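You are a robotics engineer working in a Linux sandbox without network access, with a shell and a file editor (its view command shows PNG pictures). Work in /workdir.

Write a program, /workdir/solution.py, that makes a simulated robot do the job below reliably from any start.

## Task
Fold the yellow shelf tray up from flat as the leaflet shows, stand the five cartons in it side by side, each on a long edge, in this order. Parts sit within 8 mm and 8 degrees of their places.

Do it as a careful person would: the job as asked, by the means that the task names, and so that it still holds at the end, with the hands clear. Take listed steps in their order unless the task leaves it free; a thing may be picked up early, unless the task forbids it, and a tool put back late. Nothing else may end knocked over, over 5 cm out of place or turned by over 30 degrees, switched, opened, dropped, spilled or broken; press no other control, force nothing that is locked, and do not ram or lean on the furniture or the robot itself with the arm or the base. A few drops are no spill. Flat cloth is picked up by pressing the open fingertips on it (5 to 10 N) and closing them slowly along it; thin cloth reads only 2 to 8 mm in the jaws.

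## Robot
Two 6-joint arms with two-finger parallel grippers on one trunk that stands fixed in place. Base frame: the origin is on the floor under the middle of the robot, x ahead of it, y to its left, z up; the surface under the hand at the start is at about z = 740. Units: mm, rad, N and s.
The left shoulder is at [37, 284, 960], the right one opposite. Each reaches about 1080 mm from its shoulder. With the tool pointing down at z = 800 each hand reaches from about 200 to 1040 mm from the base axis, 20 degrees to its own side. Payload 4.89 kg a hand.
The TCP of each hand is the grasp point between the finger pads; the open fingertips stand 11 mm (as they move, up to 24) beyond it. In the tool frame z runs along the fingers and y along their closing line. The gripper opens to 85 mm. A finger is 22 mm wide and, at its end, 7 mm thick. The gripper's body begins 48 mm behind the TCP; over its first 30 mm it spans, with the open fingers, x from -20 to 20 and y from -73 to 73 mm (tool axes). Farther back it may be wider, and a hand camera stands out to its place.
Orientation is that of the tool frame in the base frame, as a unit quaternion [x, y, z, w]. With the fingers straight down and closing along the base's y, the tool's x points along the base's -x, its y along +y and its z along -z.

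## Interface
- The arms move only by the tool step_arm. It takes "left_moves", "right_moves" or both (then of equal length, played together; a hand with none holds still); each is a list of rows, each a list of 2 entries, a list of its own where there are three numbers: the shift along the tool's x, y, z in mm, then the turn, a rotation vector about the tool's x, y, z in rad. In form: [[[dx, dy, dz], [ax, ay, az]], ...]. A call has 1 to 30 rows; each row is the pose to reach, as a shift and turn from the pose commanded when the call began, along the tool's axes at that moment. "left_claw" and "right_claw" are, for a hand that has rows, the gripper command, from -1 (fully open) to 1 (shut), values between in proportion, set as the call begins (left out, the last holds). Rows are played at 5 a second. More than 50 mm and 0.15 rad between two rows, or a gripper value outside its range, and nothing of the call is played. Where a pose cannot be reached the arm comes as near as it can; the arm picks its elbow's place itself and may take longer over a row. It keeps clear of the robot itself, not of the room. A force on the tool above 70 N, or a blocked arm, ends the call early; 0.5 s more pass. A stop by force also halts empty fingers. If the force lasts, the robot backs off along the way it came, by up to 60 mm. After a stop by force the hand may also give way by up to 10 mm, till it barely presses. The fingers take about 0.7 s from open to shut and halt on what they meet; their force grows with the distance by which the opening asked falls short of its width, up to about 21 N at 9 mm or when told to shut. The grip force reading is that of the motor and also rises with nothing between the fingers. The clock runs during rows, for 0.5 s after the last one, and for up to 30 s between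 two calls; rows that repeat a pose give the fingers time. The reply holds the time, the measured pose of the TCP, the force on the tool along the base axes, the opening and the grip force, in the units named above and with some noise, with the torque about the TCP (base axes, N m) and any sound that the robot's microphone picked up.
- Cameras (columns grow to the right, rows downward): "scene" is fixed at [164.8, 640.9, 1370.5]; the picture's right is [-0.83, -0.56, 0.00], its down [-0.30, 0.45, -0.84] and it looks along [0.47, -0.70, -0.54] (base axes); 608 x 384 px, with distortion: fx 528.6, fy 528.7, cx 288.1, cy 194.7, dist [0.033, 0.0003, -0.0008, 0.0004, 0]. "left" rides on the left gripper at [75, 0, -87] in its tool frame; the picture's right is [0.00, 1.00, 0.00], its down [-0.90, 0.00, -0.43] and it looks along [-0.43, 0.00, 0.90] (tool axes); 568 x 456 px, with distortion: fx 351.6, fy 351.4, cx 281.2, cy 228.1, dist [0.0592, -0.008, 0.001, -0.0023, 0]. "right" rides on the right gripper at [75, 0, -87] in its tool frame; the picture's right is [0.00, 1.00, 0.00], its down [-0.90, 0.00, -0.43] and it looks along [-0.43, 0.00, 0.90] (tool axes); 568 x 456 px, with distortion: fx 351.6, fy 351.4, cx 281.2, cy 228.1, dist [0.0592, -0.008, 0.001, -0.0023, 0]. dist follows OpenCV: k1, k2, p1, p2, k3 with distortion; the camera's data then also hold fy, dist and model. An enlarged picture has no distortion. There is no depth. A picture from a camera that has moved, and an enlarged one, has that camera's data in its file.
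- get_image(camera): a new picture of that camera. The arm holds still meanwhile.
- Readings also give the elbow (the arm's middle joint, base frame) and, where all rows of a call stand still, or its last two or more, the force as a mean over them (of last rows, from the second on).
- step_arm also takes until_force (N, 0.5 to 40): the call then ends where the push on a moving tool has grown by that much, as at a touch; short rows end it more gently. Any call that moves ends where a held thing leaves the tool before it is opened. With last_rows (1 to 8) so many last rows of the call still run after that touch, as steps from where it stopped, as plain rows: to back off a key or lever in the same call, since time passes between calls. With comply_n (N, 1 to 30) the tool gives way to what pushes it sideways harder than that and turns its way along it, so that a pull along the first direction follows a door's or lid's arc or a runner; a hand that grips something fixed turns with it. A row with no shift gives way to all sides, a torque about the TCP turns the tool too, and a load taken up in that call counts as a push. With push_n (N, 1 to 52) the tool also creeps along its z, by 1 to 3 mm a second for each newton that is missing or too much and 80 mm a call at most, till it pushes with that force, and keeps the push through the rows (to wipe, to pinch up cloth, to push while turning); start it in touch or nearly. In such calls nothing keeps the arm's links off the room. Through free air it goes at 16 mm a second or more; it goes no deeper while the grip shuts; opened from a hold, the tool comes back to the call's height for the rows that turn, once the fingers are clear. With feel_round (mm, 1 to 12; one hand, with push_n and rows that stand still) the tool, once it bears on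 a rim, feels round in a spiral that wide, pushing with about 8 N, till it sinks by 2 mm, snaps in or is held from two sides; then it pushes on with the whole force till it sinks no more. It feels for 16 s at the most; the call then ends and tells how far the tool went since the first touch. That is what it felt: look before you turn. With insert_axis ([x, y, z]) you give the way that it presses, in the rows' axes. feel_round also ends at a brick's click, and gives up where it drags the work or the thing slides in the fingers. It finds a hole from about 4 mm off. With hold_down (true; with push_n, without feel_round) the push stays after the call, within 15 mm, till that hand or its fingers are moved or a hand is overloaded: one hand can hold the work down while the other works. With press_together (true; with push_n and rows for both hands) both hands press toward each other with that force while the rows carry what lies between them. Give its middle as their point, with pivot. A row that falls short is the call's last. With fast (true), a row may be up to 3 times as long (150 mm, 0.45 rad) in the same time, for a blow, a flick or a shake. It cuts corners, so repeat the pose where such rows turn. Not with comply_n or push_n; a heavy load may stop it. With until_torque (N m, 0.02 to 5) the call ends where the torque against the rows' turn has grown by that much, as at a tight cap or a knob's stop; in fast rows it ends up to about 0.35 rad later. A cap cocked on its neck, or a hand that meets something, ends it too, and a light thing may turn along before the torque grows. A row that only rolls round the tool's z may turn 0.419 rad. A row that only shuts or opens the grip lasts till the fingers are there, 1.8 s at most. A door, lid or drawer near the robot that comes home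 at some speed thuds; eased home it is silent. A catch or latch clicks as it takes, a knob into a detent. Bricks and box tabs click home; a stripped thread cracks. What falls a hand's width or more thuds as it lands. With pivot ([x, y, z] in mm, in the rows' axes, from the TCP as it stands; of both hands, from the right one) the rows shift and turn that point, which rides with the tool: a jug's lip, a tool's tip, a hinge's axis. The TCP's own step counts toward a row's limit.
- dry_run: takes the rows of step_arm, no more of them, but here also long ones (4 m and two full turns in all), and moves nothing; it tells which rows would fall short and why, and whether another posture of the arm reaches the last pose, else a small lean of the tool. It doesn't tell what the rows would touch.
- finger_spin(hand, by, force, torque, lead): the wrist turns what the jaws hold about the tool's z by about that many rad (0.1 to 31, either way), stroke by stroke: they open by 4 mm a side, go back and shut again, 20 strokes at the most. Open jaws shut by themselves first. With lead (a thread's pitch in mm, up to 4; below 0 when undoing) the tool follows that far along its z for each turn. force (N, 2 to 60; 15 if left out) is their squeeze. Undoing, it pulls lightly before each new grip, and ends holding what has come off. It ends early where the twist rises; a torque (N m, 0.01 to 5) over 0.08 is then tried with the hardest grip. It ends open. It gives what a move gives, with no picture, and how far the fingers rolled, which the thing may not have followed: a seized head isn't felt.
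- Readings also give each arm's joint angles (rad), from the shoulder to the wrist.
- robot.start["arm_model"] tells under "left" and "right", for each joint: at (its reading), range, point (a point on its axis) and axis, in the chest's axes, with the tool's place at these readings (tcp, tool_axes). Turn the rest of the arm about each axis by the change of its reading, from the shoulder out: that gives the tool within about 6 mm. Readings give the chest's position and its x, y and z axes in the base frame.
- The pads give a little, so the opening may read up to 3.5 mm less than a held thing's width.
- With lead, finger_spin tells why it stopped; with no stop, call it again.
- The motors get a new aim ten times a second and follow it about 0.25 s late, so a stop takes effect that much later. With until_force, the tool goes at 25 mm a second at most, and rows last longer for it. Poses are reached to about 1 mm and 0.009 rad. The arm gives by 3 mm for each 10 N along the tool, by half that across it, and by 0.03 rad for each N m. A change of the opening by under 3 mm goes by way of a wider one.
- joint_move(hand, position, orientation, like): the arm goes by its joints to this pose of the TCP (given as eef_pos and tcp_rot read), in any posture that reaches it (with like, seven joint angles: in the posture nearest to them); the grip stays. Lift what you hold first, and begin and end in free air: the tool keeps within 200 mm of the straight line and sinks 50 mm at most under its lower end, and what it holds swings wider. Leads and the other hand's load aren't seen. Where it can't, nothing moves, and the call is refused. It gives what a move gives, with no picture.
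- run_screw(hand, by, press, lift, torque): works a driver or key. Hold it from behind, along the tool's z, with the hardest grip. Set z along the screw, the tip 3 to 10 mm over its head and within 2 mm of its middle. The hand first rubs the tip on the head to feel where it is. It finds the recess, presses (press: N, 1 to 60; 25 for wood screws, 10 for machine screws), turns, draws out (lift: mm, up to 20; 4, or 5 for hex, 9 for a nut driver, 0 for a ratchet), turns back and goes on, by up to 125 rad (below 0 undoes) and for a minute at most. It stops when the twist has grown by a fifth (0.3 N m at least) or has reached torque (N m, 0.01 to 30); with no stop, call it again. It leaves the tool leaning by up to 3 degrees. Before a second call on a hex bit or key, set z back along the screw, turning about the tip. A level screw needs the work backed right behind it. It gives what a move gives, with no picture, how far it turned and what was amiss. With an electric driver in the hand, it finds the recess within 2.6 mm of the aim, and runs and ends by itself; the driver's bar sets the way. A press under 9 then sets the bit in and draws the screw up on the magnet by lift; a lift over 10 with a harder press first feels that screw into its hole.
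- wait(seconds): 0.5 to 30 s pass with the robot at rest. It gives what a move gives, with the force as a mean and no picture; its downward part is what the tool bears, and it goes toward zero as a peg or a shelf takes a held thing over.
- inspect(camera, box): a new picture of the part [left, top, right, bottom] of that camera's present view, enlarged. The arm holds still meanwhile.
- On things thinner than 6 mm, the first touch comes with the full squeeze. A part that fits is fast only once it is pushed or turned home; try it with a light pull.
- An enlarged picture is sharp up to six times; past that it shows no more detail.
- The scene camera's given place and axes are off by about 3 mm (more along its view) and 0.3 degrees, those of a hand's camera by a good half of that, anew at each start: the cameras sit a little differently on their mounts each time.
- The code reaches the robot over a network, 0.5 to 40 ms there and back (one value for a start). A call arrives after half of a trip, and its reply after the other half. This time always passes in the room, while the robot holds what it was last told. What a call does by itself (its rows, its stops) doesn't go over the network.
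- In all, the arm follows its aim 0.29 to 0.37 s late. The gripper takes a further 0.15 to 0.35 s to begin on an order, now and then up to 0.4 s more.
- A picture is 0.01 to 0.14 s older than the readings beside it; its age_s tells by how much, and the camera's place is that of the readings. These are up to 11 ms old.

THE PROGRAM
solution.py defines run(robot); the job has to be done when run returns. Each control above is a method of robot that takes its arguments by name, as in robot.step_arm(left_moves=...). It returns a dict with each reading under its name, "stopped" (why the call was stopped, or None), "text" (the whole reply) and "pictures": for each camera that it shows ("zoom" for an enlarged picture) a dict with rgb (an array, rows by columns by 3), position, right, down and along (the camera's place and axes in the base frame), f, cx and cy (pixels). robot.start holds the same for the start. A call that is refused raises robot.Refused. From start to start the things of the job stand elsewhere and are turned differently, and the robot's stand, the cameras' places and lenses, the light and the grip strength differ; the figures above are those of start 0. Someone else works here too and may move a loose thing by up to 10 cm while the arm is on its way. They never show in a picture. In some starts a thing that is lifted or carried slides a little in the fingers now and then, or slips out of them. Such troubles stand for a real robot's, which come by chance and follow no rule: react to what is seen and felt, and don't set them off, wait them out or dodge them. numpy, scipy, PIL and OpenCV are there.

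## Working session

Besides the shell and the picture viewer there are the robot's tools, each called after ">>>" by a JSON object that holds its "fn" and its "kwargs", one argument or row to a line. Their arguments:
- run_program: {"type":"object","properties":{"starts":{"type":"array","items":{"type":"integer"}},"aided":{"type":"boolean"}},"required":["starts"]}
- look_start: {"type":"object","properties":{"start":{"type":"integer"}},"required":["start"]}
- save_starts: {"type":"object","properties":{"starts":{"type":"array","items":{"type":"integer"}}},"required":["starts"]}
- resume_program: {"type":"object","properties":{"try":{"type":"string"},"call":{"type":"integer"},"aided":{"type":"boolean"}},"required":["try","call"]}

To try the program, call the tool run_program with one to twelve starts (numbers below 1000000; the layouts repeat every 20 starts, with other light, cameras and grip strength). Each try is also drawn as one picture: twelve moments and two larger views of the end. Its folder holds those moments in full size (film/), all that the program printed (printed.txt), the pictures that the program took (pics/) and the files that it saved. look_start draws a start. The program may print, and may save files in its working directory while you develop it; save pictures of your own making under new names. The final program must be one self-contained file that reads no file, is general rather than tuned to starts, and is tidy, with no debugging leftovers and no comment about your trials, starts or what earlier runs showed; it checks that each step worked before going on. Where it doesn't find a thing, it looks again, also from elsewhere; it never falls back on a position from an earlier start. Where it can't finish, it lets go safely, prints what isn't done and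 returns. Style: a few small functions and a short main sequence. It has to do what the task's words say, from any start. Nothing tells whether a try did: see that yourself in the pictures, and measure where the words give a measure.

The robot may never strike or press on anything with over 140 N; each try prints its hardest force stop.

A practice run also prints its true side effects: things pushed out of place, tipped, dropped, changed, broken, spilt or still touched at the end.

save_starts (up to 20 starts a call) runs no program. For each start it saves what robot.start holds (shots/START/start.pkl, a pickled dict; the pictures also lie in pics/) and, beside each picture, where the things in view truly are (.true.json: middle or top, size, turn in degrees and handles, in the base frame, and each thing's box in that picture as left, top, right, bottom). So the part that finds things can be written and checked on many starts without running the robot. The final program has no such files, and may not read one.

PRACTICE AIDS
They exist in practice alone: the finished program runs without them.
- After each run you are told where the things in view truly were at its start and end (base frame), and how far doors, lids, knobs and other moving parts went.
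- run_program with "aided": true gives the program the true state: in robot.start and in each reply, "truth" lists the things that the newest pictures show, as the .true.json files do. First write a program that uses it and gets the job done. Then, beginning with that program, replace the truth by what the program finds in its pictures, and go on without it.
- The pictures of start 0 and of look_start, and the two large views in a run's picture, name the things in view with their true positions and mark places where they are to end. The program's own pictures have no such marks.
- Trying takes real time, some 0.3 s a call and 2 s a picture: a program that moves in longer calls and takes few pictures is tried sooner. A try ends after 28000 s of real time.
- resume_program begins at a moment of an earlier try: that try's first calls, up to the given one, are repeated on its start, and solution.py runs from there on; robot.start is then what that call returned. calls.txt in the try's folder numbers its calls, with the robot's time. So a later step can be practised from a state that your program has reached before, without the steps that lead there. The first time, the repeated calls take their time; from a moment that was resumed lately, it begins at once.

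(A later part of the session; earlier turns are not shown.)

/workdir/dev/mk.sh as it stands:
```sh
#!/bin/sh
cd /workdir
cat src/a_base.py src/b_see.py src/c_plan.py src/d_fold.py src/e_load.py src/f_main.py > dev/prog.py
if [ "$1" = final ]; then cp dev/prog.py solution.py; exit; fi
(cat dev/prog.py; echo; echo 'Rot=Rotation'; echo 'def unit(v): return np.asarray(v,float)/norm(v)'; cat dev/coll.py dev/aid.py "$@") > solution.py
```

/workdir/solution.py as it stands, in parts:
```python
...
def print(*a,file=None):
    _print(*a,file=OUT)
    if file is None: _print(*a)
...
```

>>> {"fn": "run_program", "kwargs": {
  "starts": [0,1,119],
  "aided": true
}}

```text
start 0: the program ran to its end; ended at 1043 s after 523 calls; force stops 0; side effects: none; picture: runs/071_start0/film.png
truly, at the start (base frame, mm): yellow shelf tray middle [591.0, -39.0, 741.0], turned 103.0 degrees; sealed battery carton middle [718.0, 324.0, 800.0], turned -33.0 degrees; sealed battery carton middle [688.0, 277.0, 800.0], turned -33.0 degrees; sealed battery carton middle [657.0, 230.0, 800.0], turned -33.0 degrees; sealed battery carton middle [648.0, -410.0, 800.0], turned -2.0 degrees; sealed battery carton middle [646.0, -466.0, 800.0], turned -2.0 degrees; yellow shelf tray right inner wall middle [548.0, 146.0, 741.0], turned to -0.0 degrees (shut 90.0, open 0.0); yellow shelf tray right wall top middle [554.0, 119.0, 741.0], turned to -0.0 degrees (shut 90.0, open 0.0); carton comb middle [688.0, 277.0, 755.0], turned -123.0 degrees; yellow shelf tray right front ear middle [639.0, 105.0, 741.0], turned to 0.0 degrees (shut 90.0, open 0.0); yellow shelf tray right outer wall middle [560.0, 92.0, 741.0], turned to 0.0 degrees (shut 90.0, open 0.0); yellow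 shelf tray right back ear middle [484.0, 69.0, 741.0], turned to 0.0 degrees (shut 90.0, open 0.0); yellow shelf tray left back ear middle [543.0, -183.0, 741.0], turned to 0.0 degrees (shut 90.0, open 0.0); yellow shelf tray left wall top middle [628.0, -197.0, 741.0], turned to -0.0 degrees (shut 90.0, open 0.0); yellow shelf tray left inner wall middle [635.0, -224.0, 741.0], turned to -0.0 degrees (shut 90.0, open 0.0); yellow shelf tray left outer wall middle [622.0, -169.0, 741.0], turned to 0.0 degrees (shut 90.0, open 0.0)
truly, at the end (base frame, mm): yellow shelf tray middle [564.0, -39.0, 741.0], turned 91.0 degrees; sealed battery carton middle [564.0, -37.0, 796.0], turned -89.0 degrees; sealed battery carton middle [585.0, -36.0, 796.0], turned -89.0 degrees; sealed battery carton middle [605.0, -38.0, 796.0], turned -89.0 degrees; sealed battery carton middle [544.0, -41.0, 796.0], turned -89.0 degrees; sealed battery carton middle [523.0, -40.0, 796.0], turned -89.0 degrees; carton comb middle [647.0, -438.0, 755.0], turned -92.0 degrees; carton comb middle [688.0, 277.0, 755.0], turned -123.0 degrees; yellow shelf tray right wall top middle [562.0, 67.0, 793.0], turned to 88.1 degrees (shut 90.0, open 0.0); yellow plug middle [626.0, -702.0, 746.0], turned 179.0 degrees; black plug middle [566.0, -701.0, 746.0], turned 179.0 degrees
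truly, parts that move: yellow shelf tray right inner wall turns from 90 (shut) to 0 (open) degrees: -0 at the start, -0 to 92.2 on the way, 91.8 at the end; yellow shelf tray right wall top turns from 90 (shut) to 0 (open) degrees: -0 at the start, -0 to 103.7 on the way, 88.1 at the end; yellow shelf tray right front ear turns from 90 (shut) to 0 (open) degrees: 0 at the start, -53.6 to 156 on the way, 89.5 at the end; yellow shelf tray right outer wall turns from 90 (shut) to 0 (open) degrees: 0 at the start, -0.1 to 91 on the way, 89.5 at the end; yellow shelf tray right back ear turns from 90 (shut) to 0 (open) degrees: 0 at the start, -32.5 to 156.4 on the way, 89.5 at the end; yellow shelf tray left back ear turns from 90 (shut) to 0 (open) degrees: 0 at the start, -32.5 to 157.8 on the way, 89.5 at the end; yellow shelf tray left wall top turns from 90 (shut) to 0 (open) degrees: -0 at the start, -0 to 104 on the way, 88.4 at the end; yellow shelf tray left inner wall turns from 90 (shut) to 0 (open) degrees: -0 at the start, -0 to 100.6 on the way, 90.8 at the end
Trouble: the carton slipped out of the left hand.
Trouble: the carton slipped out of the left hand.
Trouble: the cartons do not stand side by side in the tray.
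Trouble: the carton slipped out of the right hand.
Trouble: the cartons do not stand side by side in the tray.
The tray is folded and holds the five cartons.

start 1: the program ran to its end; ended at 986 s after 487 calls; force stops 0; side effects: none; picture: runs/071_start1/film.png
truly, at the start (base frame, mm): yellow shelf tray middle [479.0, -46.0, 741.0], turned -85.0 degrees; sealed battery carton middle [538.0, 449.0, 800.0], turned 24.0 degrees; sealed battery carton middle [561.0, 398.0, 800.0], turned 24.0 degrees; sealed battery carton middle [584.0, 346.0, 800.0], turned 24.0 degrees; sealed battery carton middle [603.0, -286.0, 800.0], turned 20.0 degrees; sealed battery carton middle [622.0, -339.0, 800.0], turned 20.0 degrees; carton comb middle [561.0, 398.0, 755.0], turned -66.0 degrees; yellow shelf tray right back ear middle [571.0, -167.0, 741.0], turned to 0.0 degrees (shut 90.0, open 0.0); carton comb middle [612.0, -313.0, 755.0], turned -70.0 degrees; yellow shelf tray right wall top middle [495.0, -207.0, 741.0], turned to -0.0 degrees (shut 90.0, open 0.0); yellow shelf tray right outer wall middle [492.0, -179.0, 741.0], turned to 0.0 degrees (shut 90.0, open 0.0); yellow shelf tray right inner wall middle [497.0, -235.0, 741.0], turned to -0.0 degrees (shut 90.0, open 0.0); yellow shelf tray back wall middle [560.0, -38.0, 741.0], turned to -0.0 degrees (shut 90.0, open 0.0); leaflet middle [791.0, 63.0, 873.0], turned -86.0 degrees; yellow shelf tray right front ear middle [413.0, -182.0, 741.0], turned to 0.0 degrees (shut 90.0, open 0.0); yellow shelf tray front wall middle [399.0, -53.0, 741.0], turned to -0.0 degrees (shut 90.0, open 0.0)
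truly, at the end (base frame, mm): sealed battery carton middle [457.0, -16.0, 796.0], turned -91.0 degrees; sealed battery carton middle [478.0, -16.0, 796.0], turned -91.0 degrees; sealed battery carton middle [498.0, -17.0, 796.0], turned -91.0 degrees; sealed battery carton middle [436.0, -15.0, 796.0], turned -91.0 degrees; sealed battery carton middle [412.0, -14.0, 796.0], turned -91.0 degrees; carton comb middle [612.0, -313.0, 755.0], turned -70.0 degrees; carton comb middle [561.0, 398.0, 755.0], turned -66.0 degrees; yellow shelf tray right wall top middle [453.0, -122.0, 793.0], turned to 87.7 degrees (shut 90.0, open 0.0); yellow shelf tray right outer wall middle [453.0, -124.0, 767.0], turned to 89.5 degrees (shut 90.0, open 0.0)
truly, parts that move: yellow shelf tray right back ear turns from 90 (shut) to 0 (open) degrees: 0 at the start, -43.6 to 154.6 on the way, 89.5 at the end; yellow shelf tray right wall top turns from 90 (shut) to 0 (open) degrees: -0 at the start, -0 to 103.5 on the way, 87.7 at the end; yellow shelf tray right outer wall turns from 90 (shut) to 0 (open) degrees: 0 at the start, 0 to 90.9 on the way, 89.5 at the end; yellow shelf tray right inner wall turns from 90 (shut) to 0 (open) degrees: -0 at the start, -0 to 108 on the way, 92.3 at the end; yellow shelf tray back wall turns from 90 (shut) to 0 (open) degrees: -0 at the start, -0 to 153.4 on the way, 91.1 at the end; yellow shelf tray right front ear turns from 90 (shut) to 0 (open) degrees: 0 at the start, -36.4 to 158.4 on the way, 89.7 at the end; yellow shelf tray front wall turns from 90 (shut) to 0 (open) degrees: -0 at the start, -0 to 151.7 on the way, 90.3 at the end; yellow shelf tray left back ear turns from 90 (shut) to 0 (open) degrees: 0 at the start, -43.6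 to 155.5 on the way, 89.5 at the end
Trouble: the carton slipped out of the left hand.
Trouble: the carton met its neighbour.
The tray is folded and holds the five cartons.

start 119: the program ran to its end; ended at 1089 s after 531 calls; force stops 0; side effects: none; picture: runs/071_start119/film.png
truly, at the start (base frame, mm): yellow shelf tray middle [615.0, -15.0, 741.0], turned 114.0 degrees; sealed battery carton middle [634.0, 376.0, 800.0], turned 35.0 degrees; sealed battery carton middle [666.0, 331.0, 800.0], turned 35.0 degrees; sealed battery carton middle [698.0, 285.0, 800.0], turned 35.0 degrees; sealed battery carton middle [519.0, -303.0, 800.0], turned 13.0 degrees; sealed battery carton middle [532.0, -358.0, 800.0], turned 13.0 degrees; yellow shelf tray right inner wall middle [536.0, 158.0, 741.0], turned to -0.0 degrees (shut 90.0, open 0.0); carton comb middle [525.0, -331.0, 755.0], turned -77.0 degrees; yellow shelf tray right wall top middle [548.0, 133.0, 741.0], turned to -0.0 degrees (shut 90.0, open 0.0); yellow shelf tray right outer wall middle [559.0, 107.0, 741.0], turned to 0.0 degrees (shut 90.0, open 0.0); yellow shelf tray right front ear middle [634.0, 135.0, 741.0], turned to 0.0 degrees (shut 90.0, open 0.0); yellow shelf tray right back ear middle [489.0, 70.0, 741.0], turned to 0.0 degrees (shut 90.0, open 0.0); yellow shelf tray left inner wall middle [693.0, -188.0, 741.0], turned to -0.0 degrees (shut 90.0, open 0.0); yellow shelf tray left wall top middle [682.0, -163.0, 741.0], turned to -0.0 degrees (shut 90.0, open 0.0); carton comb middle [666.0, 331.0, 755.0], turned -55.0 degrees; yellow shelf tray left back ear middle [596.0, -166.0, 741.0], turned to 0.0 degrees (shut 90.0, open 0.0)
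truly, at the end (base frame, mm): yellow shelf tray middle [734.0, -26.0, 741.0], turned 88.0 degrees; sealed battery carton middle [736.0, -25.0, 796.0], turned -92.0 degrees; sealed battery carton middle [757.0, -26.0, 796.0], turned -92.0 degrees; sealed battery carton middle [777.0, -26.0, 796.0], turned -92.0 degrees; sealed battery carton middle [716.0, -23.0, 796.0], turned -92.0 degrees; sealed battery carton middle [695.0, -22.0, 796.0], turned -92.0 degrees; carton comb middle [525.0, -331.0, 755.0], turned -77.0 degrees; carton comb middle [666.0, 331.0, 755.0], turned -55.0 degrees; black plug middle [516.0, -601.0, 746.0], turned 179.0 degrees
truly, parts that move: yellow shelf tray right inner wall turns from 90 (shut) to 0 (open) degrees: -0 at the start, -0 to 106.4 on the way, 92.6 at the end; yellow shelf tray right wall top turns from 90 (shut) to 0 (open) degrees: -0 at the start, -0 to 103.7 on the way, 87.7 at the end; yellow shelf tray right outer wall turns from 90 (shut) to 0 (open) degrees: 0 at the start, -0.1 to 90.9 on the way, 89.5 at the end; yellow shelf tray right front ear turns from 90 (shut) to 0 (open) degrees: 0 at the start, -61.4 to 148.9 on the way, 89.5 at the end; yellow shelf tray right back ear turns from 90 (shut) to 0 (open) degrees: 0 at the start, -29.4 to 157.8 on the way, 89.5 at the end; yellow shelf tray left inner wall turns from 90 (shut) to 0 (open) degrees: -0 at the start, -0 to 95.1 on the way, 90.5 at the end; yellow shelf tray left wall top turns from 90 (shut) to 0 (open) degrees: -0 at the start, -0 to 103.2 on the way, 88.7 at the end; yellow shelf tray left back ear turns from 90 (shut) to 0 (open) degrees: 0 at the start, -29.4 to 158.2 on the way, 89.5 at the end
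Trouble: the cartons do not stand side by side in the tray.
Trouble: the cartons do not stand side by side in the tray.
Trouble: the cartons do not stand side by side in the tray.
The tray is folded and holds the five cartons.
```

```bash
cd /workdir; for f in runs/071_*; do echo == $f; grep "DROPPED\|Trouble\|Not done\|False\|stack 5\|The tray is\|CLOSE" $f/dev.txt | grep -v "CLOSE.*fold_wall" | uniq | cut -c1-250; done
```

```text
== runs/071_start0
Trouble: the carton slipped out of the left hand.
stack 3 False [(array([ 1., 10., 56.]), 0), (array([  1., -19.,  56.]), 0), (array([ -1., -45.,  56.]), 0)]
Trouble: the cartons do not stand side by side in the tray.
Trouble: the carton slipped out of the right hand.
stack 4 False [(array([ 0.,  2., 56.]), 0), (array([  1., -19.,  56.]), 0), (array([ -2., -45.,  56.]), 0), (array([-2., 27., 56.]), 0)]
Trouble: the cartons do not stand side by side in the tray.
stack 5 True [(array([ 1., -4., 56.]), 0), (array([  2., -25.,  56.]), 0), (array([ -1., -45.,  56.]), 0), (array([-2., 16., 56.]), 0), (array([-1., 37., 56.]), 0)]
The tray is folded and holds the five cartons.
== runs/071_start1
Trouble: the carton slipped out of the left hand.
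Trouble: the carton met its neighbour.
stack 5 True [(array([ 0., -3., 56.]), 0), (array([  0., -24.,  56.]), 0), (array([ -0., -44.,  56.]), 0), (array([ 1., 18., 56.]), 0), (array([ 1., 42., 56.]), 0)]
The tray is folded and holds the five cartons.
== runs/071_start119
stack 2 False [(array([ 1., 24., 44.]), 51), (array([  2., -48.,  56.]), 0)]
Trouble: the cartons do not stand side by side in the tray.
stack 3 False [(array([ 3., 35., 49.]), 42), (array([  2., -27.,  56.]), 0), (array([  2., -48.,  56.]), 0)]
Trouble: the cartons do not stand side by side in the tray.
stack 4 False [(array([  2., -19.,  56.]), 0), (array([  1., -40.,  56.]), 0), (array([  2., -60.,  56.]), 0), (array([ 3., 29., 55.]), 29)]
Trouble: the cartons do not stand side by side in the tray.
stack 5 True [(array([ 1., -6., 56.]), 0), (array([  1., -27.,  56.]), 0), (array([  2., -47.,  56.]), 0), (array([ 3., 14., 56.]), 0), (array([ 3., 35., 56.]), 0)]
The tray is folded and holds the five cartons.
```

```bash
cd /workdir; dev/mk.sh final; cp solution.py dev/final_v2.py; wc -l solution.py; awk 'length>120' solution.py; python -m pyflakes solution.py 2>&1 | head; grep -n "open(\|truth\|pickle\|let_go" solution.py; python - <<'E'
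import ast,re
s=open('/workdir/solution.py').read(); t=ast.parse(s)
for n in ast.walk(t):
    if isinstance(n,(ast.FunctionDef,ast.ClassDef)) and not n.name.startswith('__') and len(re.findall(r'\b'+n.name+r'\b',s))<2: print('unused',n.name)
print(sorted(((n.end_lineno-n.lineno+1,n.name) for n in ast.walk(t) if isinstance(n,ast.FunctionDef)),reverse=True)[:6])
E
```

```text
1131 solution.py
python3.13: No module named pyflakes
unused run
[(25, 'move'), (24, 'fit_rims'), (22, 'cartons_in'), (20, '__init__'), (19, 'raise_fallen'), (19, 'lower_carton')]
```

>>> {"fn": "run_program", "kwargs": {
  "starts": [212,213,214,215,216,217,218,219,220,221,222,223]
}}

```text
start 212: the program ran to its end; ended at 993 s after 483 calls; force stops 0; side effects: none; picture: runs/072_start212/film.png
truly, at the start (base frame, mm): yellow shelf tray middle [765.0, -43.0, 741.0], turned 39.0 degrees; sealed battery carton middle [718.0, 302.0, 800.0], turned 9.0 degrees; sealed battery carton middle [727.0, 247.0, 800.0], turned 9.0 degrees; sealed battery carton middle [736.0, 192.0, 800.0], turned 9.0 degrees; sealed battery carton middle [742.0, -390.0, 800.0], turned -27.0 degrees; sealed battery carton middle [716.0, -440.0, 800.0], turned -27.0 degrees; yellow shelf tray left inner wall middle [619.0, -164.0, 741.0], turned to 0.0 degrees (shut 90.0, open 0.0); yellow shelf tray left wall top middle [640.0, -146.0, 741.0], turned to 0.0 degrees (shut 90.0, open 0.0); yellow shelf tray left front ear middle [716.0, -186.0, 741.0], turned to -0.0 degrees (shut 90.0, open 0.0); yellow shelf tray left outer wall middle [662.0, -128.0, 741.0], turned to 0.0 degrees (shut 90.0, open 0.0); carton comb middle [729.0, -415.0, 755.0], turned -117.0 degrees; yellow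 shelf tray left back ear middle [615.0, -64.0, 741.0], turned to -0.0 degrees (shut 90.0, open 0.0); yellow shelf tray front wall middle [817.0, -106.0, 741.0], turned to -0.0 degrees (shut 90.0, open 0.0); yellow shelf tray back wall middle [714.0, 20.0, 741.0], turned to -0.0 degrees (shut 90.0, open 0.0); carton comb middle [727.0, 247.0, 755.0], turned -81.0 degrees; yellow shelf tray right back ear middle [815.0, 101.0, 741.0], turned to 0.0 degrees (shut 90.0, open 0.0)
truly, at the end (base frame, mm): sealed battery carton middle [707.0, -95.0, 796.0], turned -127.0 degrees; sealed battery carton middle [723.0, -108.0, 796.0], turned -127.0 degrees; sealed battery carton middle [741.0, -120.0, 797.0], turned -127.0 degrees; sealed battery carton middle [690.0, -83.0, 796.0], turned -127.0 degrees; sealed battery carton middle [671.0, -72.0, 796.0], turned -127.0 degrees; carton comb middle [729.0, -415.0, 755.0], turned -117.0 degrees; carton comb middle [727.0, 247.0, 755.0], turned -81.0 degrees; yellow shelf tray left wall top middle [640.0, -180.0, 793.0], turned to 87.1 degrees (shut 90.0, open 0.0); yellow shelf tray left outer wall middle [639.0, -182.0, 767.0], turned to 89.5 degrees (shut 90.0, open 0.0)
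truly, parts that move: yellow shelf tray left inner wall turns from 90 (shut) to 0 (open) degrees: 0 at the start, 0 to 107.5 on the way, 92.1 at the end; yellow shelf tray left wall top turns from 90 (shut) to 0 (open) degrees: 0 at the start, 0 to 103.8 on the way, 87.1 at the end; yellow shelf tray left front ear turns from 90 (shut) to 0 (open) degrees: -0 at the start, -31.4 to 159 on the way, 89.5 at the end; yellow shelf tray left outer wall turns from 90 (shut) to 0 (open) degrees: 0 at the start, -0.1 to 91 on the way, 89.5 at the end; yellow shelf tray left back ear turns from 90 (shut) to 0 (open) degrees: -0 at the start, -49.7 to 153.5 on the way, 89.5 at the end; yellow shelf tray front wall turns from 90 (shut) to 0 (open) degrees: -0 at the start, -0 to 150.8 on the way, 88.8 at the end; yellow shelf tray back wall turns from 90 (shut) to 0 (open) degrees: -0 at the start, -0 to 154.7 on the way, 89.6 at the end; yellow shelf tray right back ear turns from 90 (shut) to 0 (open) degrees: 0 at the start, -49.7 to 152.2 on the way, 89.5 at the end
The tray is folded and holds the five cartons.

start 213: the program ran to its end; ended at 917 s after 466 calls; force stops 0; side effects: none; picture: runs/072_start213/film.png
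truly, at the start (base frame, mm): yellow shelf tray middle [568.0, -68.0, 741.0], turned 63.0 degrees; sealed battery carton middle [579.0, 384.0, 800.0], turned 23.0 degrees; sealed battery carton middle [601.0, 333.0, 800.0], turned 23.0 degrees; sealed battery carton middle [623.0, 281.0, 800.0], turned 23.0 degrees; sealed battery carton middle [621.0, -357.0, 800.0], turned -32.0 degrees; sealed battery carton middle [591.0, -404.0, 800.0], turned -32.0 degrees; carton comb middle [601.0, 333.0, 755.0], turned -67.0 degrees; carton comb middle [606.0, -380.0, 755.0], turned -122.0 degrees; yellow shelf tray right inner wall middle [655.0, 101.0, 741.0], turned to -0.0 degrees (shut 90.0, open 0.0); yellow shelf tray left inner wall middle [482.0, -237.0, 741.0], turned to -0.0 degrees (shut 90.0, open 0.0); yellow shelf tray left front ear middle [580.0, -219.0, 741.0], turned to -0.0 degrees (shut 90.0, open 0.0); yellow shelf tray left wall top middle [495.0, -213.0, 741.0], turned to -0.0 degrees (shut 90.0, open 0.0); yellow shelf tray right wall top middle [642.0, 77.0, 741.0], turned to -0.0 degrees (shut 90.0, open 0.0); yellow shelf tray left outer wall middle [508.0, -187.0, 741.0], turned to 0.0 degrees (shut 90.0, open 0.0); yellow shelf tray right back ear middle [556.0, 83.0, 741.0], turned to 0.0 degrees (shut 90.0, open 0.0); yellow shelf tray right outer wall middle [629.0, 51.0, 741.0], turned to 0.0 degrees (shut 90.0, open 0.0)
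truly, at the end (base frame, mm): sealed battery carton middle [663.0, -67.0, 796.0], turned -83.0 degrees; sealed battery carton middle [684.0, -65.0, 796.0], turned -83.0 degrees; sealed battery carton middle [704.0, -62.0, 796.0], turned -83.0 degrees; sealed battery carton middle [643.0, -68.0, 796.0], turned -83.0 degrees; sealed battery carton middle [621.0, -71.0, 796.0], turned -83.0 degrees; carton comb middle [606.0, -380.0, 755.0], turned -122.0 degrees; carton comb middle [601.0, 333.0, 755.0], turned -67.0 degrees; yellow shelf tray left wall top middle [674.0, -173.0, 793.0], turned to 87.8 degrees (shut 90.0, open 0.0); yellow shelf tray left outer wall middle [674.0, -175.0, 767.0], turned to 89.5 degrees (shut 90.0, open 0.0)
truly, parts that move: yellow shelf tray right inner wall turns from 90 (shut) to 0 (open) degrees: -0 at the start, -0 to 102.2 on the way, 90.8 at the end; yellow shelf tray left inner wall turns from 90 (shut) to 0 (open) degrees: -0 at the start, -0 to 107.1 on the way, 92.2 at the end; yellow shelf tray left front ear turns from 90 (shut) to 0 (open) degrees: -0 at the start, -49.2 to 151.2 on the way, 89.5 at the end; yellow shelf tray left wall top turns from 90 (shut) to 0 (open) degrees: -0 at the start, -0 to 100.3 on the way, 87.8 at the end; yellow shelf tray right wall top turns from 90 (shut) to 0 (open) degrees: -0 at the start, -0 to 103.9 on the way, 88.4 at the end; yellow shelf tray left outer wall turns from 90 (shut) to 0 (open) degrees: 0 at the start, -0.1 to 91 on the way, 89.5 at the end; yellow shelf tray right back ear turns from 90 (shut) to 0 (open) degrees: 0 at the start, -39.1 to 153.6 on the way, 89.5 at the end; yellow shelf tray right outer wall turns from 90 (shut) to 0 (open) degrees: 0 at the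 start, -0.1 to 90.6 on the way, 89.5 at the end
The tray is folded and holds the five cartons.

start 214: the program ran to its end; ended at 1442 s after 932 calls; force stops 0; side effects: none; picture: runs/072_start214/film.png
truly, at the start (base frame, mm): yellow shelf tray middle [674.0, -13.0, 741.0], turned -133.0 degrees; sealed battery carton middle [611.0, 400.0, 800.0], turned 24.0 degrees; sealed battery carton middle [634.0, 348.0, 800.0], turned 24.0 degrees; sealed battery carton middle [657.0, 297.0, 800.0], turned 24.0 degrees; sealed battery carton middle [642.0, -295.0, 800.0], turned -1.0 degrees; sealed battery carton middle [642.0, -351.0, 800.0], turned -1.0 degrees; carton comb middle [634.0, 348.0, 755.0], turned -66.0 degrees; carton comb middle [642.0, -323.0, 755.0], turned -91.0 degrees; yellow shelf tray left front ear middle [705.0, 136.0, 741.0], turned to -0.0 degrees (shut 90.0, open 0.0); yellow shelf tray right inner wall middle [545.0, -152.0, 741.0], turned to -0.0 degrees (shut 90.0, open 0.0); yellow shelf tray right wall top middle [564.0, -131.0, 741.0], turned to -0.0 degrees (shut 90.0, open 0.0); yellow shelf tray right back ear middle [644.0, -161.0, 741.0], turned to 0.0 degrees (shut 90.0, open 0.0); yellow shelf tray left inner wall middle [804.0, 126.0, 741.0], turned to -0.0 degrees (shut 90.0, open 0.0); yellow shelf tray left wall top middle [785.0, 106.0, 741.0], turned to -0.0 degrees (shut 90.0, open 0.0); yellow shelf tray right outer wall middle [583.0, -111.0, 741.0], turned to 0.0 degrees (shut 90.0, open 0.0); yellow shelf tray left outer wall middle [766.0, 85.0, 741.0], turned to 0.0 degrees (shut 90.0, open 0.0)
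truly, at the end (base frame, mm): yellow shelf tray middle [731.0, 50.0, 741.0], turned -92.0 degrees; sealed battery carton middle [774.0, 50.0, 796.0], turned -92.0 degrees; sealed battery carton middle [638.0, 307.0, 789.0], turned 23.0 degrees; sealed battery carton middle [686.0, 229.0, 766.0], turned 24.0 degrees; sealed battery carton middle [753.0, 49.0, 796.0], turned -92.0 degrees; sealed battery carton middle [731.0, 52.0, 796.0], turned -92.0 degrees; carton comb middle [642.0, -323.0, 755.0], turned -91.0 degrees; carton comb middle [634.0, 348.0, 755.0], turned -66.0 degrees; yellow shelf tray left wall top middle [735.0, 155.0, 793.0], turned to 89.1 degrees (shut 90.0, open 0.0)
truly, parts that move: yellow shelf tray left front ear turns from 90 (shut) to 0 (open) degrees: -0 at the start, -36.5 to 157.9 on the way, 89.5 at the end; yellow shelf tray right inner wall turns from 90 (shut) to 0 (open) degrees: -0 at the start, -0 to 106 on the way, 92.3 at the end; yellow shelf tray right wall top turns from 90 (shut) to 0 (open) degrees: -0 at the start, -0 to 104.2 on the way, 88 at the end; yellow shelf tray right back ear turns from 90 (shut) to 0 (open) degrees: 0 at the start, -52.1 to 150.9 on the way, 89.5 at the end; yellow shelf tray left inner wall turns from 90 (shut) to 0 (open) degrees: -0 at the start, -0 to 104.9 on the way, 91.3 at the end; yellow shelf tray left wall top turns from 90 (shut) to 0 (open) degrees: -0 at the start, -0.1 to 103.1 on the way, 89.1 at the end; yellow shelf tray right outer wall turns from 90 (shut) to 0 (open) degrees: 0 at the start, -0.1 to 90.6 on the way, 89.5 at the end; yellow shelf tray left outer wall turns from 90 (shut) to 0 (open) degrees: 0 at the start, -1.5 to 91 on the way, 89.5 at the end
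Trouble: the carton slipped out of the left hand.
Trouble: the carton slipped out of the left hand.
Trouble: the hand has no room beside the fallen carton.
Trouble: the hand has no room beside the fallen carton.
Trouble: the hand has no room beside the fallen carton.
Trouble: the hand has no room beside the fallen carton.
Trouble: the hand has no room beside the fallen carton.
Trouble: the hand has no room beside the fallen carton.
Not done: carton 4, carton 5.

start 215: the program ran to its end; ended at 956 s after 496 calls; force stops 0; side effects: none; picture: runs/072_start215/film.png
truly, at the start (base frame, mm): yellow shelf tray middle [569.0, -9.0, 741.0], turned -68.0 degrees; sealed battery carton middle [575.0, 358.0, 800.0], turned -22.0 degrees; sealed battery carton middle [554.0, 306.0, 800.0], turned -22.0 degrees; sealed battery carton middle [534.0, 253.0, 800.0], turned -22.0 degrees; sealed battery carton middle [603.0, -290.0, 800.0], turned 39.0 degrees; sealed battery carton middle [639.0, -334.0, 800.0], turned 39.0 degrees; carton comb middle [621.0, -312.0, 755.0], turned -51.0 degrees; yellow shelf tray left inner wall middle [498.0, 168.0, 741.0], turned to -0.0 degrees (shut 90.0, open 0.0); yellow shelf tray left wall top middle [509.0, 142.0, 741.0], turned to -0.0 degrees (shut 90.0, open 0.0); yellow shelf tray left outer wall middle [519.0, 116.0, 741.0], turned to 0.0 degrees (shut 90.0, open 0.0); yellow shelf tray left back ear middle [595.0, 141.0, 741.0], turned to 0.0 degrees (shut 90.0, open 0.0); yellow shelf tray right inner wall middle [639.0, -185.0, 741.0], turned to -0.0 degrees (shut 90.0, open 0.0); yellow shelf tray right wall top middle [629.0, -160.0, 741.0], turned to -0.0 degrees (shut 90.0, open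 0.0); carton comb middle [554.0, 306.0, 755.0], turned -112.0 degrees; yellow shelf tray left front ear middle [447.0, 82.0, 741.0], turned to -0.0 degrees (shut 90.0, open 0.0); yellow shelf tray right front ear middle [543.0, -158.0, 741.0], turned to 0.0 degrees (shut 90.0, open 0.0)
truly, at the end (base frame, mm): sealed battery carton middle [523.0, -86.0, 796.0], turned -89.0 degrees; sealed battery carton middle [544.0, -87.0, 796.0], turned -89.0 degrees; sealed battery carton middle [564.0, -86.0, 796.0], turned -89.0 degrees; sealed battery carton middle [503.0, -89.0, 796.0], turned -89.0 degrees; sealed battery carton middle [480.0, -87.0, 796.0], turned -89.0 degrees; yellow shelf tray right wall top middle [525.0, -194.0, 793.0], turned to 88.5 degrees (shut 90.0, open 0.0); carton comb middle [621.0, -312.0, 755.0], turned -51.0 degrees; carton comb middle [554.0, 306.0, 755.0], turned -112.0 degrees; yellow shelf tray right outer wall middle [525.0, -196.0, 767.0], turned to 89.5 degrees (shut 90.0, open 0.0); yellow shelf tray back wall middle [577.0, -87.0, 767.0], turned to 91.0 degrees (shut 90.0, open 0.0)
truly, parts that move: yellow shelf tray left inner wall turns from 90 (shut) to 0 (open) degrees: -0 at the start, -0 to 107.1 on the way, 92.1 at the end; yellow shelf tray left wall top turns from 90 (shut) to 0 (open) degrees: -0 at the start, -0 to 103.1 on the way, 88 at the end; yellow shelf tray left outer wall turns from 90 (shut) to 0 (open) degrees: 0 at the start, -0.1 to 90.9 on the way, 89.5 at the end; yellow shelf tray left back ear turns from 90 (shut) to 0 (open) degrees: 0 at the start, -57.4 to 147.6 on the way, 89.5 at the end; yellow shelf tray right inner wall turns from 90 (shut) to 0 (open) degrees: -0 at the start, -0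 to 98.6 on the way, 90.7 at the end; yellow shelf tray right wall top turns from 90 (shut) to 0 (open) degrees: -0 at the start, -0 to 103.4 on the way, 88.5 at the end; yellow shelf tray left front ear turns from 90 (shut) to 0 (open) degrees: -0 at the start, -27.7 to 159.3 on the way, 89.6 at the end; yellow shelf tray right front ear turns from 90 (shut) to 0 (open) degrees: 0 at the start, -27.7 to 160.1 on the way, 89.5 at the end
Trouble: the carton slipped out of the left hand.
The tray is folded and holds the five cartons.

start 216: the program ran to its end; ended at 906 s after 459 calls; force stops 0; side effects: none; picture: runs/072_start216/film.png
truly, at the start (base frame, mm): yellow shelf tray middle [572.0, 64.0, 741.0], turned 64.0 degrees; sealed battery carton middle [658.0, 436.0, 800.0], turned 1.0 degrees; sealed battery carton middle [659.0, 380.0, 800.0], turned 1.0 degrees; sealed battery carton middle [661.0, 324.0, 800.0], turned 1.0 degrees; sealed battery carton middle [513.0, -209.0, 800.0], turned 17.0 degrees; sealed battery carton middle [530.0, -263.0, 800.0], turned 17.0 degrees; carton comb middle [659.0, 380.0, 755.0], turned -89.0 degrees; yellow shelf tray right inner wall middle [656.0, 235.0, 741.0], turned to -0.0 degrees (shut 90.0, open 0.0); yellow shelf tray right wall top middle [644.0, 210.0, 741.0], turned to -0.0 degrees (shut 90.0, open 0.0); yellow shelf tray right back ear middle [558.0, 216.0, 741.0], turned to 0.0 degrees (shut 90.0, open 0.0); yellow shelf tray right outer wall middle [631.0, 185.0, 741.0], turned to 0.0 degrees (shut 90.0, open 0.0); yellow shelf tray right front ear middle [701.0, 145.0, 741.0], turned to 0.0 degrees (shut 90.0, open 0.0); yellow shelf tray left front ear middle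 [587.0, -87.0, 741.0], turned to -0.0 degrees (shut 90.0, open 0.0); yellow shelf tray left wall top middle [501.0, -81.0, 741.0], turned to -0.0 degrees (shut 90.0, open 0.0); yellow shelf tray left inner wall middle [488.0, -106.0, 741.0], turned to -0.0 degrees (shut 90.0, open 0.0); yellow shelf tray left outer wall middle [513.0, -56.0, 741.0], turned to 0.0 degrees (shut 90.0, open 0.0)
truly, at the end (base frame, mm): sealed battery carton middle [530.0, 5.0, 796.0], turned -89.0 degrees; sealed battery carton middle [550.0, 6.0, 796.0], turned -89.0 degrees; sealed battery carton middle [571.0, 7.0, 796.0], turned -89.0 degrees; sealed battery carton middle [509.0, 4.0, 796.0], turned -89.0 degrees; sealed battery carton middle [489.0, 4.0, 796.0], turned -89.0 degrees; yellow shelf tray left wall top middle [530.0, -101.0, 793.0], turned to 88.0 degrees (shut 90.0, open 0.0); carton comb middle [521.0, -236.0, 755.0], turned -73.0 degrees; carton comb middle [659.0, 380.0, 755.0], turned -89.0 degrees; yellow shelf tray left outer wall middle [530.0, -103.0, 767.0], turned to 89.5 degrees (shut 90.0, open 0.0); yellow shelf tray left inner wall middle [530.0, -98.0, 768.0], turned to 91.1 degrees (shut 90.0, open 0.0); yellow shelf tray back wall middle [474.0, 4.0, 767.0], turned to 91.2 degrees (shut 90.0, open 0.0)
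truly, parts that move: yellow shelf tray right inner wall turns from 90 (shut) to 0 (open) degrees: -0 at the start, -0 to 106.9 on the way, 91.6 at the end; yellow shelf tray right wall top turns from 90 (shut) to 0 (open) degrees: -0 at the start, -0 to 103.3 on the way, 88.5 at the end; yellow shelf tray right back ear turns from 90 (shut) to 0 (open) degrees: 0 at the start, -46.5 to 152.3 on the way, 89.5 at the end; yellow shelf tray right outer wall turns from 90 (shut) to 0 (open) degrees: 0 at the start, -0.1 to 91 on the way, 89.5 at the end; yellow shelf tray right front ear turns from 90 (shut) to 0 (open) degrees: 0 at the start, -52.5 to 153 on the way, 89.5 at the end; yellow shelf tray left front ear turns from 90 (shut) to 0 (open) degrees: -0 at the start, -52.5 to 154.3 on the way, 89.5 at the end; yellow shelf tray left wall top turns from 90 (shut) to 0 (open) degrees: -0 at the start, -0 to 102.7 on the way, 88 at the end; yellow shelf tray left inner wall turns from 90 (shut) to 0 (open) degrees: -0 at the start, -0 to 106.9 on the way, 91.1 at the end
The tray is folded and holds the five cartons.

start 217: the program ran to its end; ended at 948 s after 484 calls; force stops 0; side effects: none; picture: runs/072_start217/film.png
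truly, at the start (base frame, mm): yellow shelf tray middle [561.0, -139.0, 741.0], turned 57.0 degrees; sealed battery carton middle [552.0, 326.0, 800.0], turned 17.0 degrees; sealed battery carton middle [568.0, 273.0, 800.0], turned 17.0 degrees; sealed battery carton middle [584.0, 219.0, 800.0], turned 17.0 degrees; sealed battery carton middle [613.0, -361.0, 800.0], turned 25.0 degrees; sealed battery carton middle [636.0, -412.0, 800.0], turned 25.0 degrees; carton comb middle [624.0, -386.0, 755.0], turned -65.0 degrees; yellow shelf tray left front ear middle [558.0, -291.0, 741.0], turned to -0.0 degrees (shut 90.0, open 0.0); yellow shelf tray right back ear middle [564.0, 13.0, 741.0], turned to 0.0 degrees (shut 90.0, open 0.0); yellow shelf tray front wall middle [629.0, -183.0, 741.0], turned to -0.0 degrees (shut 90.0, open 0.0); yellow shelf tray right inner wall middle [664.0, 21.0, 741.0], turned to -0.0 degrees (shut 90.0, open 0.0); yellow shelf tray right wall top middle [649.0, -3.0, 741.0], turned to -0.0 degrees (shut 90.0, open 0.0); yellow shelf tray right outer wall middle [633.0, -26.0, 741.0], turned to 0.0 degrees (shut 90.0, open 0.0); yellow shelf tray left outer wall middle [488.0, -252.0, 741.0], turned to 0.0 degrees (shut 90.0, open 0.0); yellow shelf tray left wall top middle [473.0, -275.0, 741.0], turned to -0.0 degrees (shut 90.0, open 0.0); yellow shelf tray left inner wall middle [458.0, -299.0, 741.0], turned to -0.0 degrees (shut 90.0, open 0.0)
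truly, at the end (base frame, mm): yellow shelf tray middle [556.0, -139.0, 741.0], turned 89.0 degrees; sealed battery carton middle [558.0, -139.0, 796.0], turned -91.0 degrees; sealed battery carton middle [579.0, -139.0, 796.0], turned -91.0 degrees; sealed battery carton middle [599.0, -140.0, 796.0], turned -91.0 degrees; sealed battery carton middle [538.0, -138.0, 796.0], turned -91.0 degrees; sealed battery carton middle [516.0, -137.0, 796.0], turned -91.0 degrees; carton comb middle [624.0, -386.0, 755.0], turned -65.0 degrees; yellow shelf tray left wall top middle [554.0, -245.0, 793.0], turned to 88.1 degrees (shut 90.0, open 0.0); carton comb middle [568.0, 273.0, 755.0], turned -73.0 degrees; yellow shelf tray left outer wall middle [554.0, -247.0, 767.0], turned to 89.5 degrees (shut 90.0, open 0.0)
truly, parts that move: yellow shelf tray left front ear turns from 90 (shut) to 0 (open) degrees: -0 at the start, -55.6 to 153.8 on the way, 89.5 at the end; yellow shelf tray right back ear turns from 90 (shut) to 0 (open) degrees: 0 at the start, -30.4 to 156.1 on the way, 89.5 at the end; yellow shelf tray front wall turns from 90 (shut) to 0 (open) degrees: -0 at the start, -0 to 156.3 on the way, 90.9 at the end; yellow shelf tray right inner wall turns from 90 (shut) to 0 (open) degrees: -0 at the start, -0 to 104.1 on the way, 90.4 at the end; yellow shelf tray right wall top turns from 90 (shut) to 0 (open) degrees: -0 at the start, -0 to 103.5 on the way, 89.8 at the end; yellow shelf tray right outer wall turns from 90 (shut) to 0 (open) degrees: 0 at the start, -0.1 to 90.9 on the way, 89.5 at the end; yellow shelf tray left outer wall turns from 90 (shut) to 0 (open) degrees: 0 at the start, -0.1 to 91 on the way, 89.5 at the end; yellow shelf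 tray left wall top turns from 90 (shut) to 0 (open) degrees: -0 at the start, -0 to 103.7 on the way, 88.1 at the end
The tray is folded and holds the five cartons.

start 218: the program ran to its end; ended at 942 s after 474 calls; force stops 0; side effects: none; picture: runs/072_start218/film.png
truly, at the start (base frame, mm): yellow shelf tray middle [532.0, -81.0, 741.0], turned -99.0 degrees; sealed battery carton middle [542.0, 323.0, 800.0], turned 25.0 degrees; sealed battery carton middle [565.0, 272.0, 800.0], turned 25.0 degrees; sealed battery carton middle [589.0, 221.0, 800.0], turned 25.0 degrees; sealed battery carton middle [558.0, -383.0, 800.0], turned 11.0 degrees; sealed battery carton middle [568.0, -438.0, 800.0], turned 11.0 degrees; yellow shelf tray left inner wall middle [560.0, 107.0, 741.0], turned to -0.0 degrees (shut 90.0, open 0.0); yellow shelf tray left wall top middle [556.0, 80.0, 741.0], turned to -0.0 degrees (shut 90.0, open 0.0); yellow shelf tray left outer wall middle [552.0, 52.0, 741.0], turned to 0.0 degrees (shut 90.0, open 0.0); yellow shelf tray left front ear middle [472.0, 59.0, 741.0], turned to -0.0 degrees (shut 90.0, open 0.0); yellow shelf tray left back ear middle [630.0, 36.0, 741.0], turned to 0.0 degrees (shut 90.0, open 0.0); carton comb middle [565.0, 272.0, 755.0], turned -65.0 degrees; yellow shelf tray right inner wall middle [504.0, -269.0, 741.0], turned to -0.0 degrees (shut 90.0, open 0.0); yellow shelf tray right wall top middle [508.0, -241.0, 741.0], turned to -0.0 degrees (shut 90.0, open 0.0); yellow shelf tray right back ear middle [591.0, -220.0, 741.0], turned to 0.0 degrees (shut 90.0, open 0.0); yellow shelf tray right outer wall middle [512.0, -213.0, 741.0], turned to 0.0 degrees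 (shut 90.0, open 0.0)
truly, at the end (base frame, mm): sealed battery carton middle [585.0, -146.0, 796.0], turned -90.0 degrees; sealed battery carton middle [606.0, -146.0, 796.0], turned -90.0 degrees; sealed battery carton middle [626.0, -144.0, 796.0], turned -90.0 degrees; sealed battery carton middle [565.0, -143.0, 796.0], turned -90.0 degrees; sealed battery carton middle [544.0, -143.0, 796.0], turned -90.0 degrees; carton comb middle [563.0, -411.0, 755.0], turned -79.0 degrees; carton comb middle [565.0, 272.0, 755.0], turned -65.0 degrees; yellow shelf tray right wall top middle [584.0, -251.0, 793.0], turned to 87.6 degrees (shut 90.0, open 0.0); yellow shelf tray right outer wall middle [584.0, -253.0, 767.0], turned to 89.5 degrees (shut 90.0, open 0.0); yellow shelf tray right inner wall middle [584.0, -248.0, 768.0], turned to 91.6 degrees (shut 90.0, open 0.0)
truly, parts that move: yellow shelf tray left inner wall turns from 90 (shut) to 0 (open) degrees: -0 at the start, -0 to 106.3 on the way, 90.6 at the end; yellow shelf tray left wall top turns from 90 (shut) to 0 (open) degrees: -0 at the start, -0 to 103.3 on the way, 89.4 at the end; yellow shelf tray left outer wall turns from 90 (shut) to 0 (open) degrees: 0 at the start, 0 to 91 on the way, 89.5 at the end; yellow shelf tray left front ear turns from 90 (shut) to 0 (open) degrees: -0 at the start, -40.6 to 159.8 on the way, 89.5 at the end; yellow shelf tray left back ear turns from 90 (shut) to 0 (open) degrees: 0 at the start, -46.2 to 153.8 on the way, 89.5 at the end; yellow shelf tray right inner wall turns from 90 (shut) to 0 (open) degrees: -0 at the start, -0 to 106.8 on the way, 91.6 at the end; yellow shelf tray right wall top turns from 90 (shut) to 0 (open) degrees: -0 at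 the start, -0 to 103.7 on the way, 87.6 at the end; yellow shelf tray right back ear turns from 90 (shut) to 0 (open) degrees: 0 at the start, -46.2 to 150.9 on the way, 89.5 at the end
The tray is folded and holds the five cartons.

start 219: the program ran to its end; ended at 950 s after 485 calls; force stops 0; side effects: none; picture: runs/072_start219/film.png
truly, at the start (base frame, mm): yellow shelf tray middle [615.0, -15.0, 741.0], turned 114.0 degrees; sealed battery carton middle [634.0, 376.0, 800.0], turned 35.0 degrees; sealed battery carton middle [666.0, 331.0, 800.0], turned 35.0 degrees; sealed battery carton middle [698.0, 285.0, 800.0], turned 35.0 degrees; sealed battery carton middle [519.0, -303.0, 800.0], turned 13.0 degrees; sealed battery carton middle [532.0, -358.0, 800.0], turned 13.0 degrees; carton comb middle [525.0, -331.0, 755.0], turned -77.0 degrees; carton comb middle [666.0, 331.0, 755.0], turned -55.0 degrees; yellow shelf tray right inner wall middle [536.0, 158.0, 741.0], turned to -0.0 degrees (shut 90.0, open 0.0); yellow shelf tray left inner wall middle [693.0, -188.0, 741.0], turned to -0.0 degrees (shut 90.0, open 0.0); yellow shelf tray right wall top middle [548.0, 133.0, 741.0], turned to -0.0 degrees (shut 90.0, open 0.0); yellow shelf tray right front ear middle [634.0, 135.0, 741.0], turned to 0.0 degrees (shut 90.0, open 0.0); yellow shelf tray left wall top middle [682.0, -163.0, 741.0], turned to -0.0 degrees (shut 90.0, open 0.0); yellow shelf tray left back ear middle [596.0, -166.0, 741.0], turned to 0.0 degrees (shut 90.0, open 0.0); yellow shelf tray right outer wall middle [559.0, 107.0, 741.0], turned to 0.0 degrees (shut 90.0, open 0.0); yellow shelf tray left outer wall middle [670.0, -137.0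, 741.0], turned to 0.0 degrees (shut 90.0, open 0.0)
truly, at the end (base frame, mm): yellow shelf tray middle [722.0, -14.0, 741.0], turned 88.0 degrees; sealed battery carton middle [723.0, -13.0, 796.0], turned -92.0 degrees; sealed battery carton middle [744.0, -14.0, 796.0], turned -92.0 degrees; sealed battery carton middle [764.0, -14.0, 796.0], turned -92.0 degrees; sealed battery carton middle [703.0, -13.0, 796.0], turned -92.0 degrees; sealed battery carton middle [682.0, -11.0, 796.0], turned -92.0 degrees; carton comb middle [525.0, -331.0, 755.0], turned -77.0 degrees; carton comb middle [666.0, 331.0, 755.0], turned -55.0 degrees; yellow shelf tray right wall top middle [726.0, 92.0, 793.0], turned to 87.7 degrees (shut 90.0, open 0.0)
truly, parts that move: yellow shelf tray right inner wall turns from 90 (shut) to 0 (open) degrees: -0 at the start, -0 to 108.3 on the way, 91.7 at the end; yellow shelf tray left inner wall turns from 90 (shut) to 0 (open) degrees: -0 at the start, -0 to 94.2 on the way, 92.2 at the end; yellow shelf tray right wall top turns from 90 (shut) to 0 (open) degrees: -0 at the start, -0 to 103.4 on the way, 87.7 at the end; yellow shelf tray right front ear turns from 90 (shut) to 0 (open) degrees: 0 at the start, -60.8 to 152.4 on the way, 89.5 at the end; yellow shelf tray left wall top turns from 90 (shut) to 0 (open) degrees: -0 at the start, -0 to 103.6 on the way, 87.8 at the end; yellow shelf tray left back ear turns from 90 (shut) to 0 (open) degrees: 0 at the start, -30.8 to 153.2 on the way, 89.5 at the end; yellow shelf tray right outer wall turns from 90 (shut) to 0 (open) degrees: 0 at the start, -0.1 to 91 on the way, 89.5 at the end; yellow shelf tray left outer wall turns from 90 (shut) to 0 (open) degrees: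 0 at the start, -0.1 to 90.7 on the way, 89.5 at the end
The tray is folded and holds the five cartons.

start 220: the program ran to its end; ended at 944 s after 468 calls; force stops 0; side effects: none; picture: runs/072_start220/film.png
truly, at the start (base frame, mm): yellow shelf tray middle [591.0, -38.0, 741.0], turned 103.0 degrees; sealed battery carton middle [718.0, 324.0, 800.0], turned -33.0 degrees; sealed battery carton middle [687.0, 277.0, 800.0], turned -33.0 degrees; sealed battery carton middle [657.0, 231.0, 800.0], turned -33.0 degrees; sealed battery carton middle [648.0, -410.0, 800.0], turned -2.0 degrees; sealed battery carton middle [646.0, -466.0, 800.0], turned -2.0 degrees; yellow shelf tray left back ear middle [544.0, -183.0, 741.0], turned to 0.0 degrees (shut 90.0, open 0.0); yellow shelf tray left inner wall middle [635.0, -224.0, 741.0], turned to -0.0 degrees (shut 90.0, open 0.0); yellow shelf tray left wall top middle [628.0, -196.0, 741.0], turned to -0.0 degrees (shut 90.0, open 0.0); carton comb middle [647.0, -438.0, 755.0], turned -92.0 degrees; yellow shelf tray left outer wall middle [622.0, -169.0, 741.0], turned to 0.0 degrees (shut 90.0, open 0.0); carton comb middle [687.0, 277.0, 755.0], turned -123.0 degrees; yellow shelf tray left front ear middle [698.0, -146.0, 741.0], turned to -0.0 degrees (shut 90.0, open 0.0); yellow shelf tray back wall middle [512.0, -57.0, 741.0], turned to -0.0 degrees (shut 90.0, open 0.0); yellow shelf tray right front ear middle [639.0, 106.0, 741.0], turned to 0.0 degrees (shut 90.0, open 0.0); yellow shelf tray right inner wall middle [548.0, 147.0, 741.0], turned to -0.0 degrees (shut 90.0, open 0.0)
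truly, at the end (base frame, mm): sealed battery carton middle [581.0, -34.0, 796.0], turned -90.0 degrees; sealed battery carton middle [601.0, -35.0, 796.0], turned -90.0 degrees; sealed battery carton middle [622.0, -33.0, 796.0], turned -90.0 degrees; sealed battery carton middle [560.0, -35.0, 796.0], turned -90.0 degrees; sealed battery carton middle [539.0, -36.0, 796.0], turned -90.0 degrees; carton comb middle [687.0, 277.0, 755.0], turned -123.0 degrees; carton comb middle [647.0, -438.0, 755.0], turned -92.0 degrees; yellow shelf tray right wall top middle [578.0, 70.0, 793.0], turned to 88.3 degrees (shut 90.0, open 0.0); yellow plug middle [626.0, -702.0, 746.0], turned 179.0 degrees; yellow shelf tray right outer wall middle [578.0, 72.0, 767.0], turned to 89.5 degrees (shut 90.0, open 0.0)
truly, parts that move: yellow shelf tray left back ear turns from 90 (shut) to 0 (open) degrees: 0 at the start, -43 to 149.9 on the way, 89.5 at the end; yellow shelf tray left inner wall turns from 90 (shut) to 0 (open) degrees: -0 at the start, -0 to 102.1 on the way, 91.2 at the end; yellow shelf tray left wall top turns from 90 (shut) to 0 (open) degrees: -0 at the start, -0 to 104.1 on the way, 87.9 at the end; yellow shelf tray left outer wall turns from 90 (shut) to 0 (open) degrees: 0 at the start, 0 to 90.7 on the way, 89.5 at the end; yellow shelf tray left front ear turns from 90 (shut) to 0 (open) degrees: -0 at the start, -33.8 to 154.2 on the way, 89.5 at the end; yellow shelf tray back wall turns from 90 (shut) to 0 (open) degrees: -0 at the start, -0 to 153.2 on the way, 90.9 at the end; yellow shelf tray right front ear turns from 90 (shut) to 0 (open) degrees: 0 at the start, -33.8 to 155 on the way, 89.5 at the end; yellow shelf tray right inner wall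 turns from 90 (shut) to 0 (open) degrees: -0 at the start, -0 to 106.8 on the way, 91.8 at the end
The tray is folded and holds the five cartons.

start 221: the program ran to its end; ended at 960 s after 479 calls; force stops 0; side effects: none; picture: runs/072_start221/film.png
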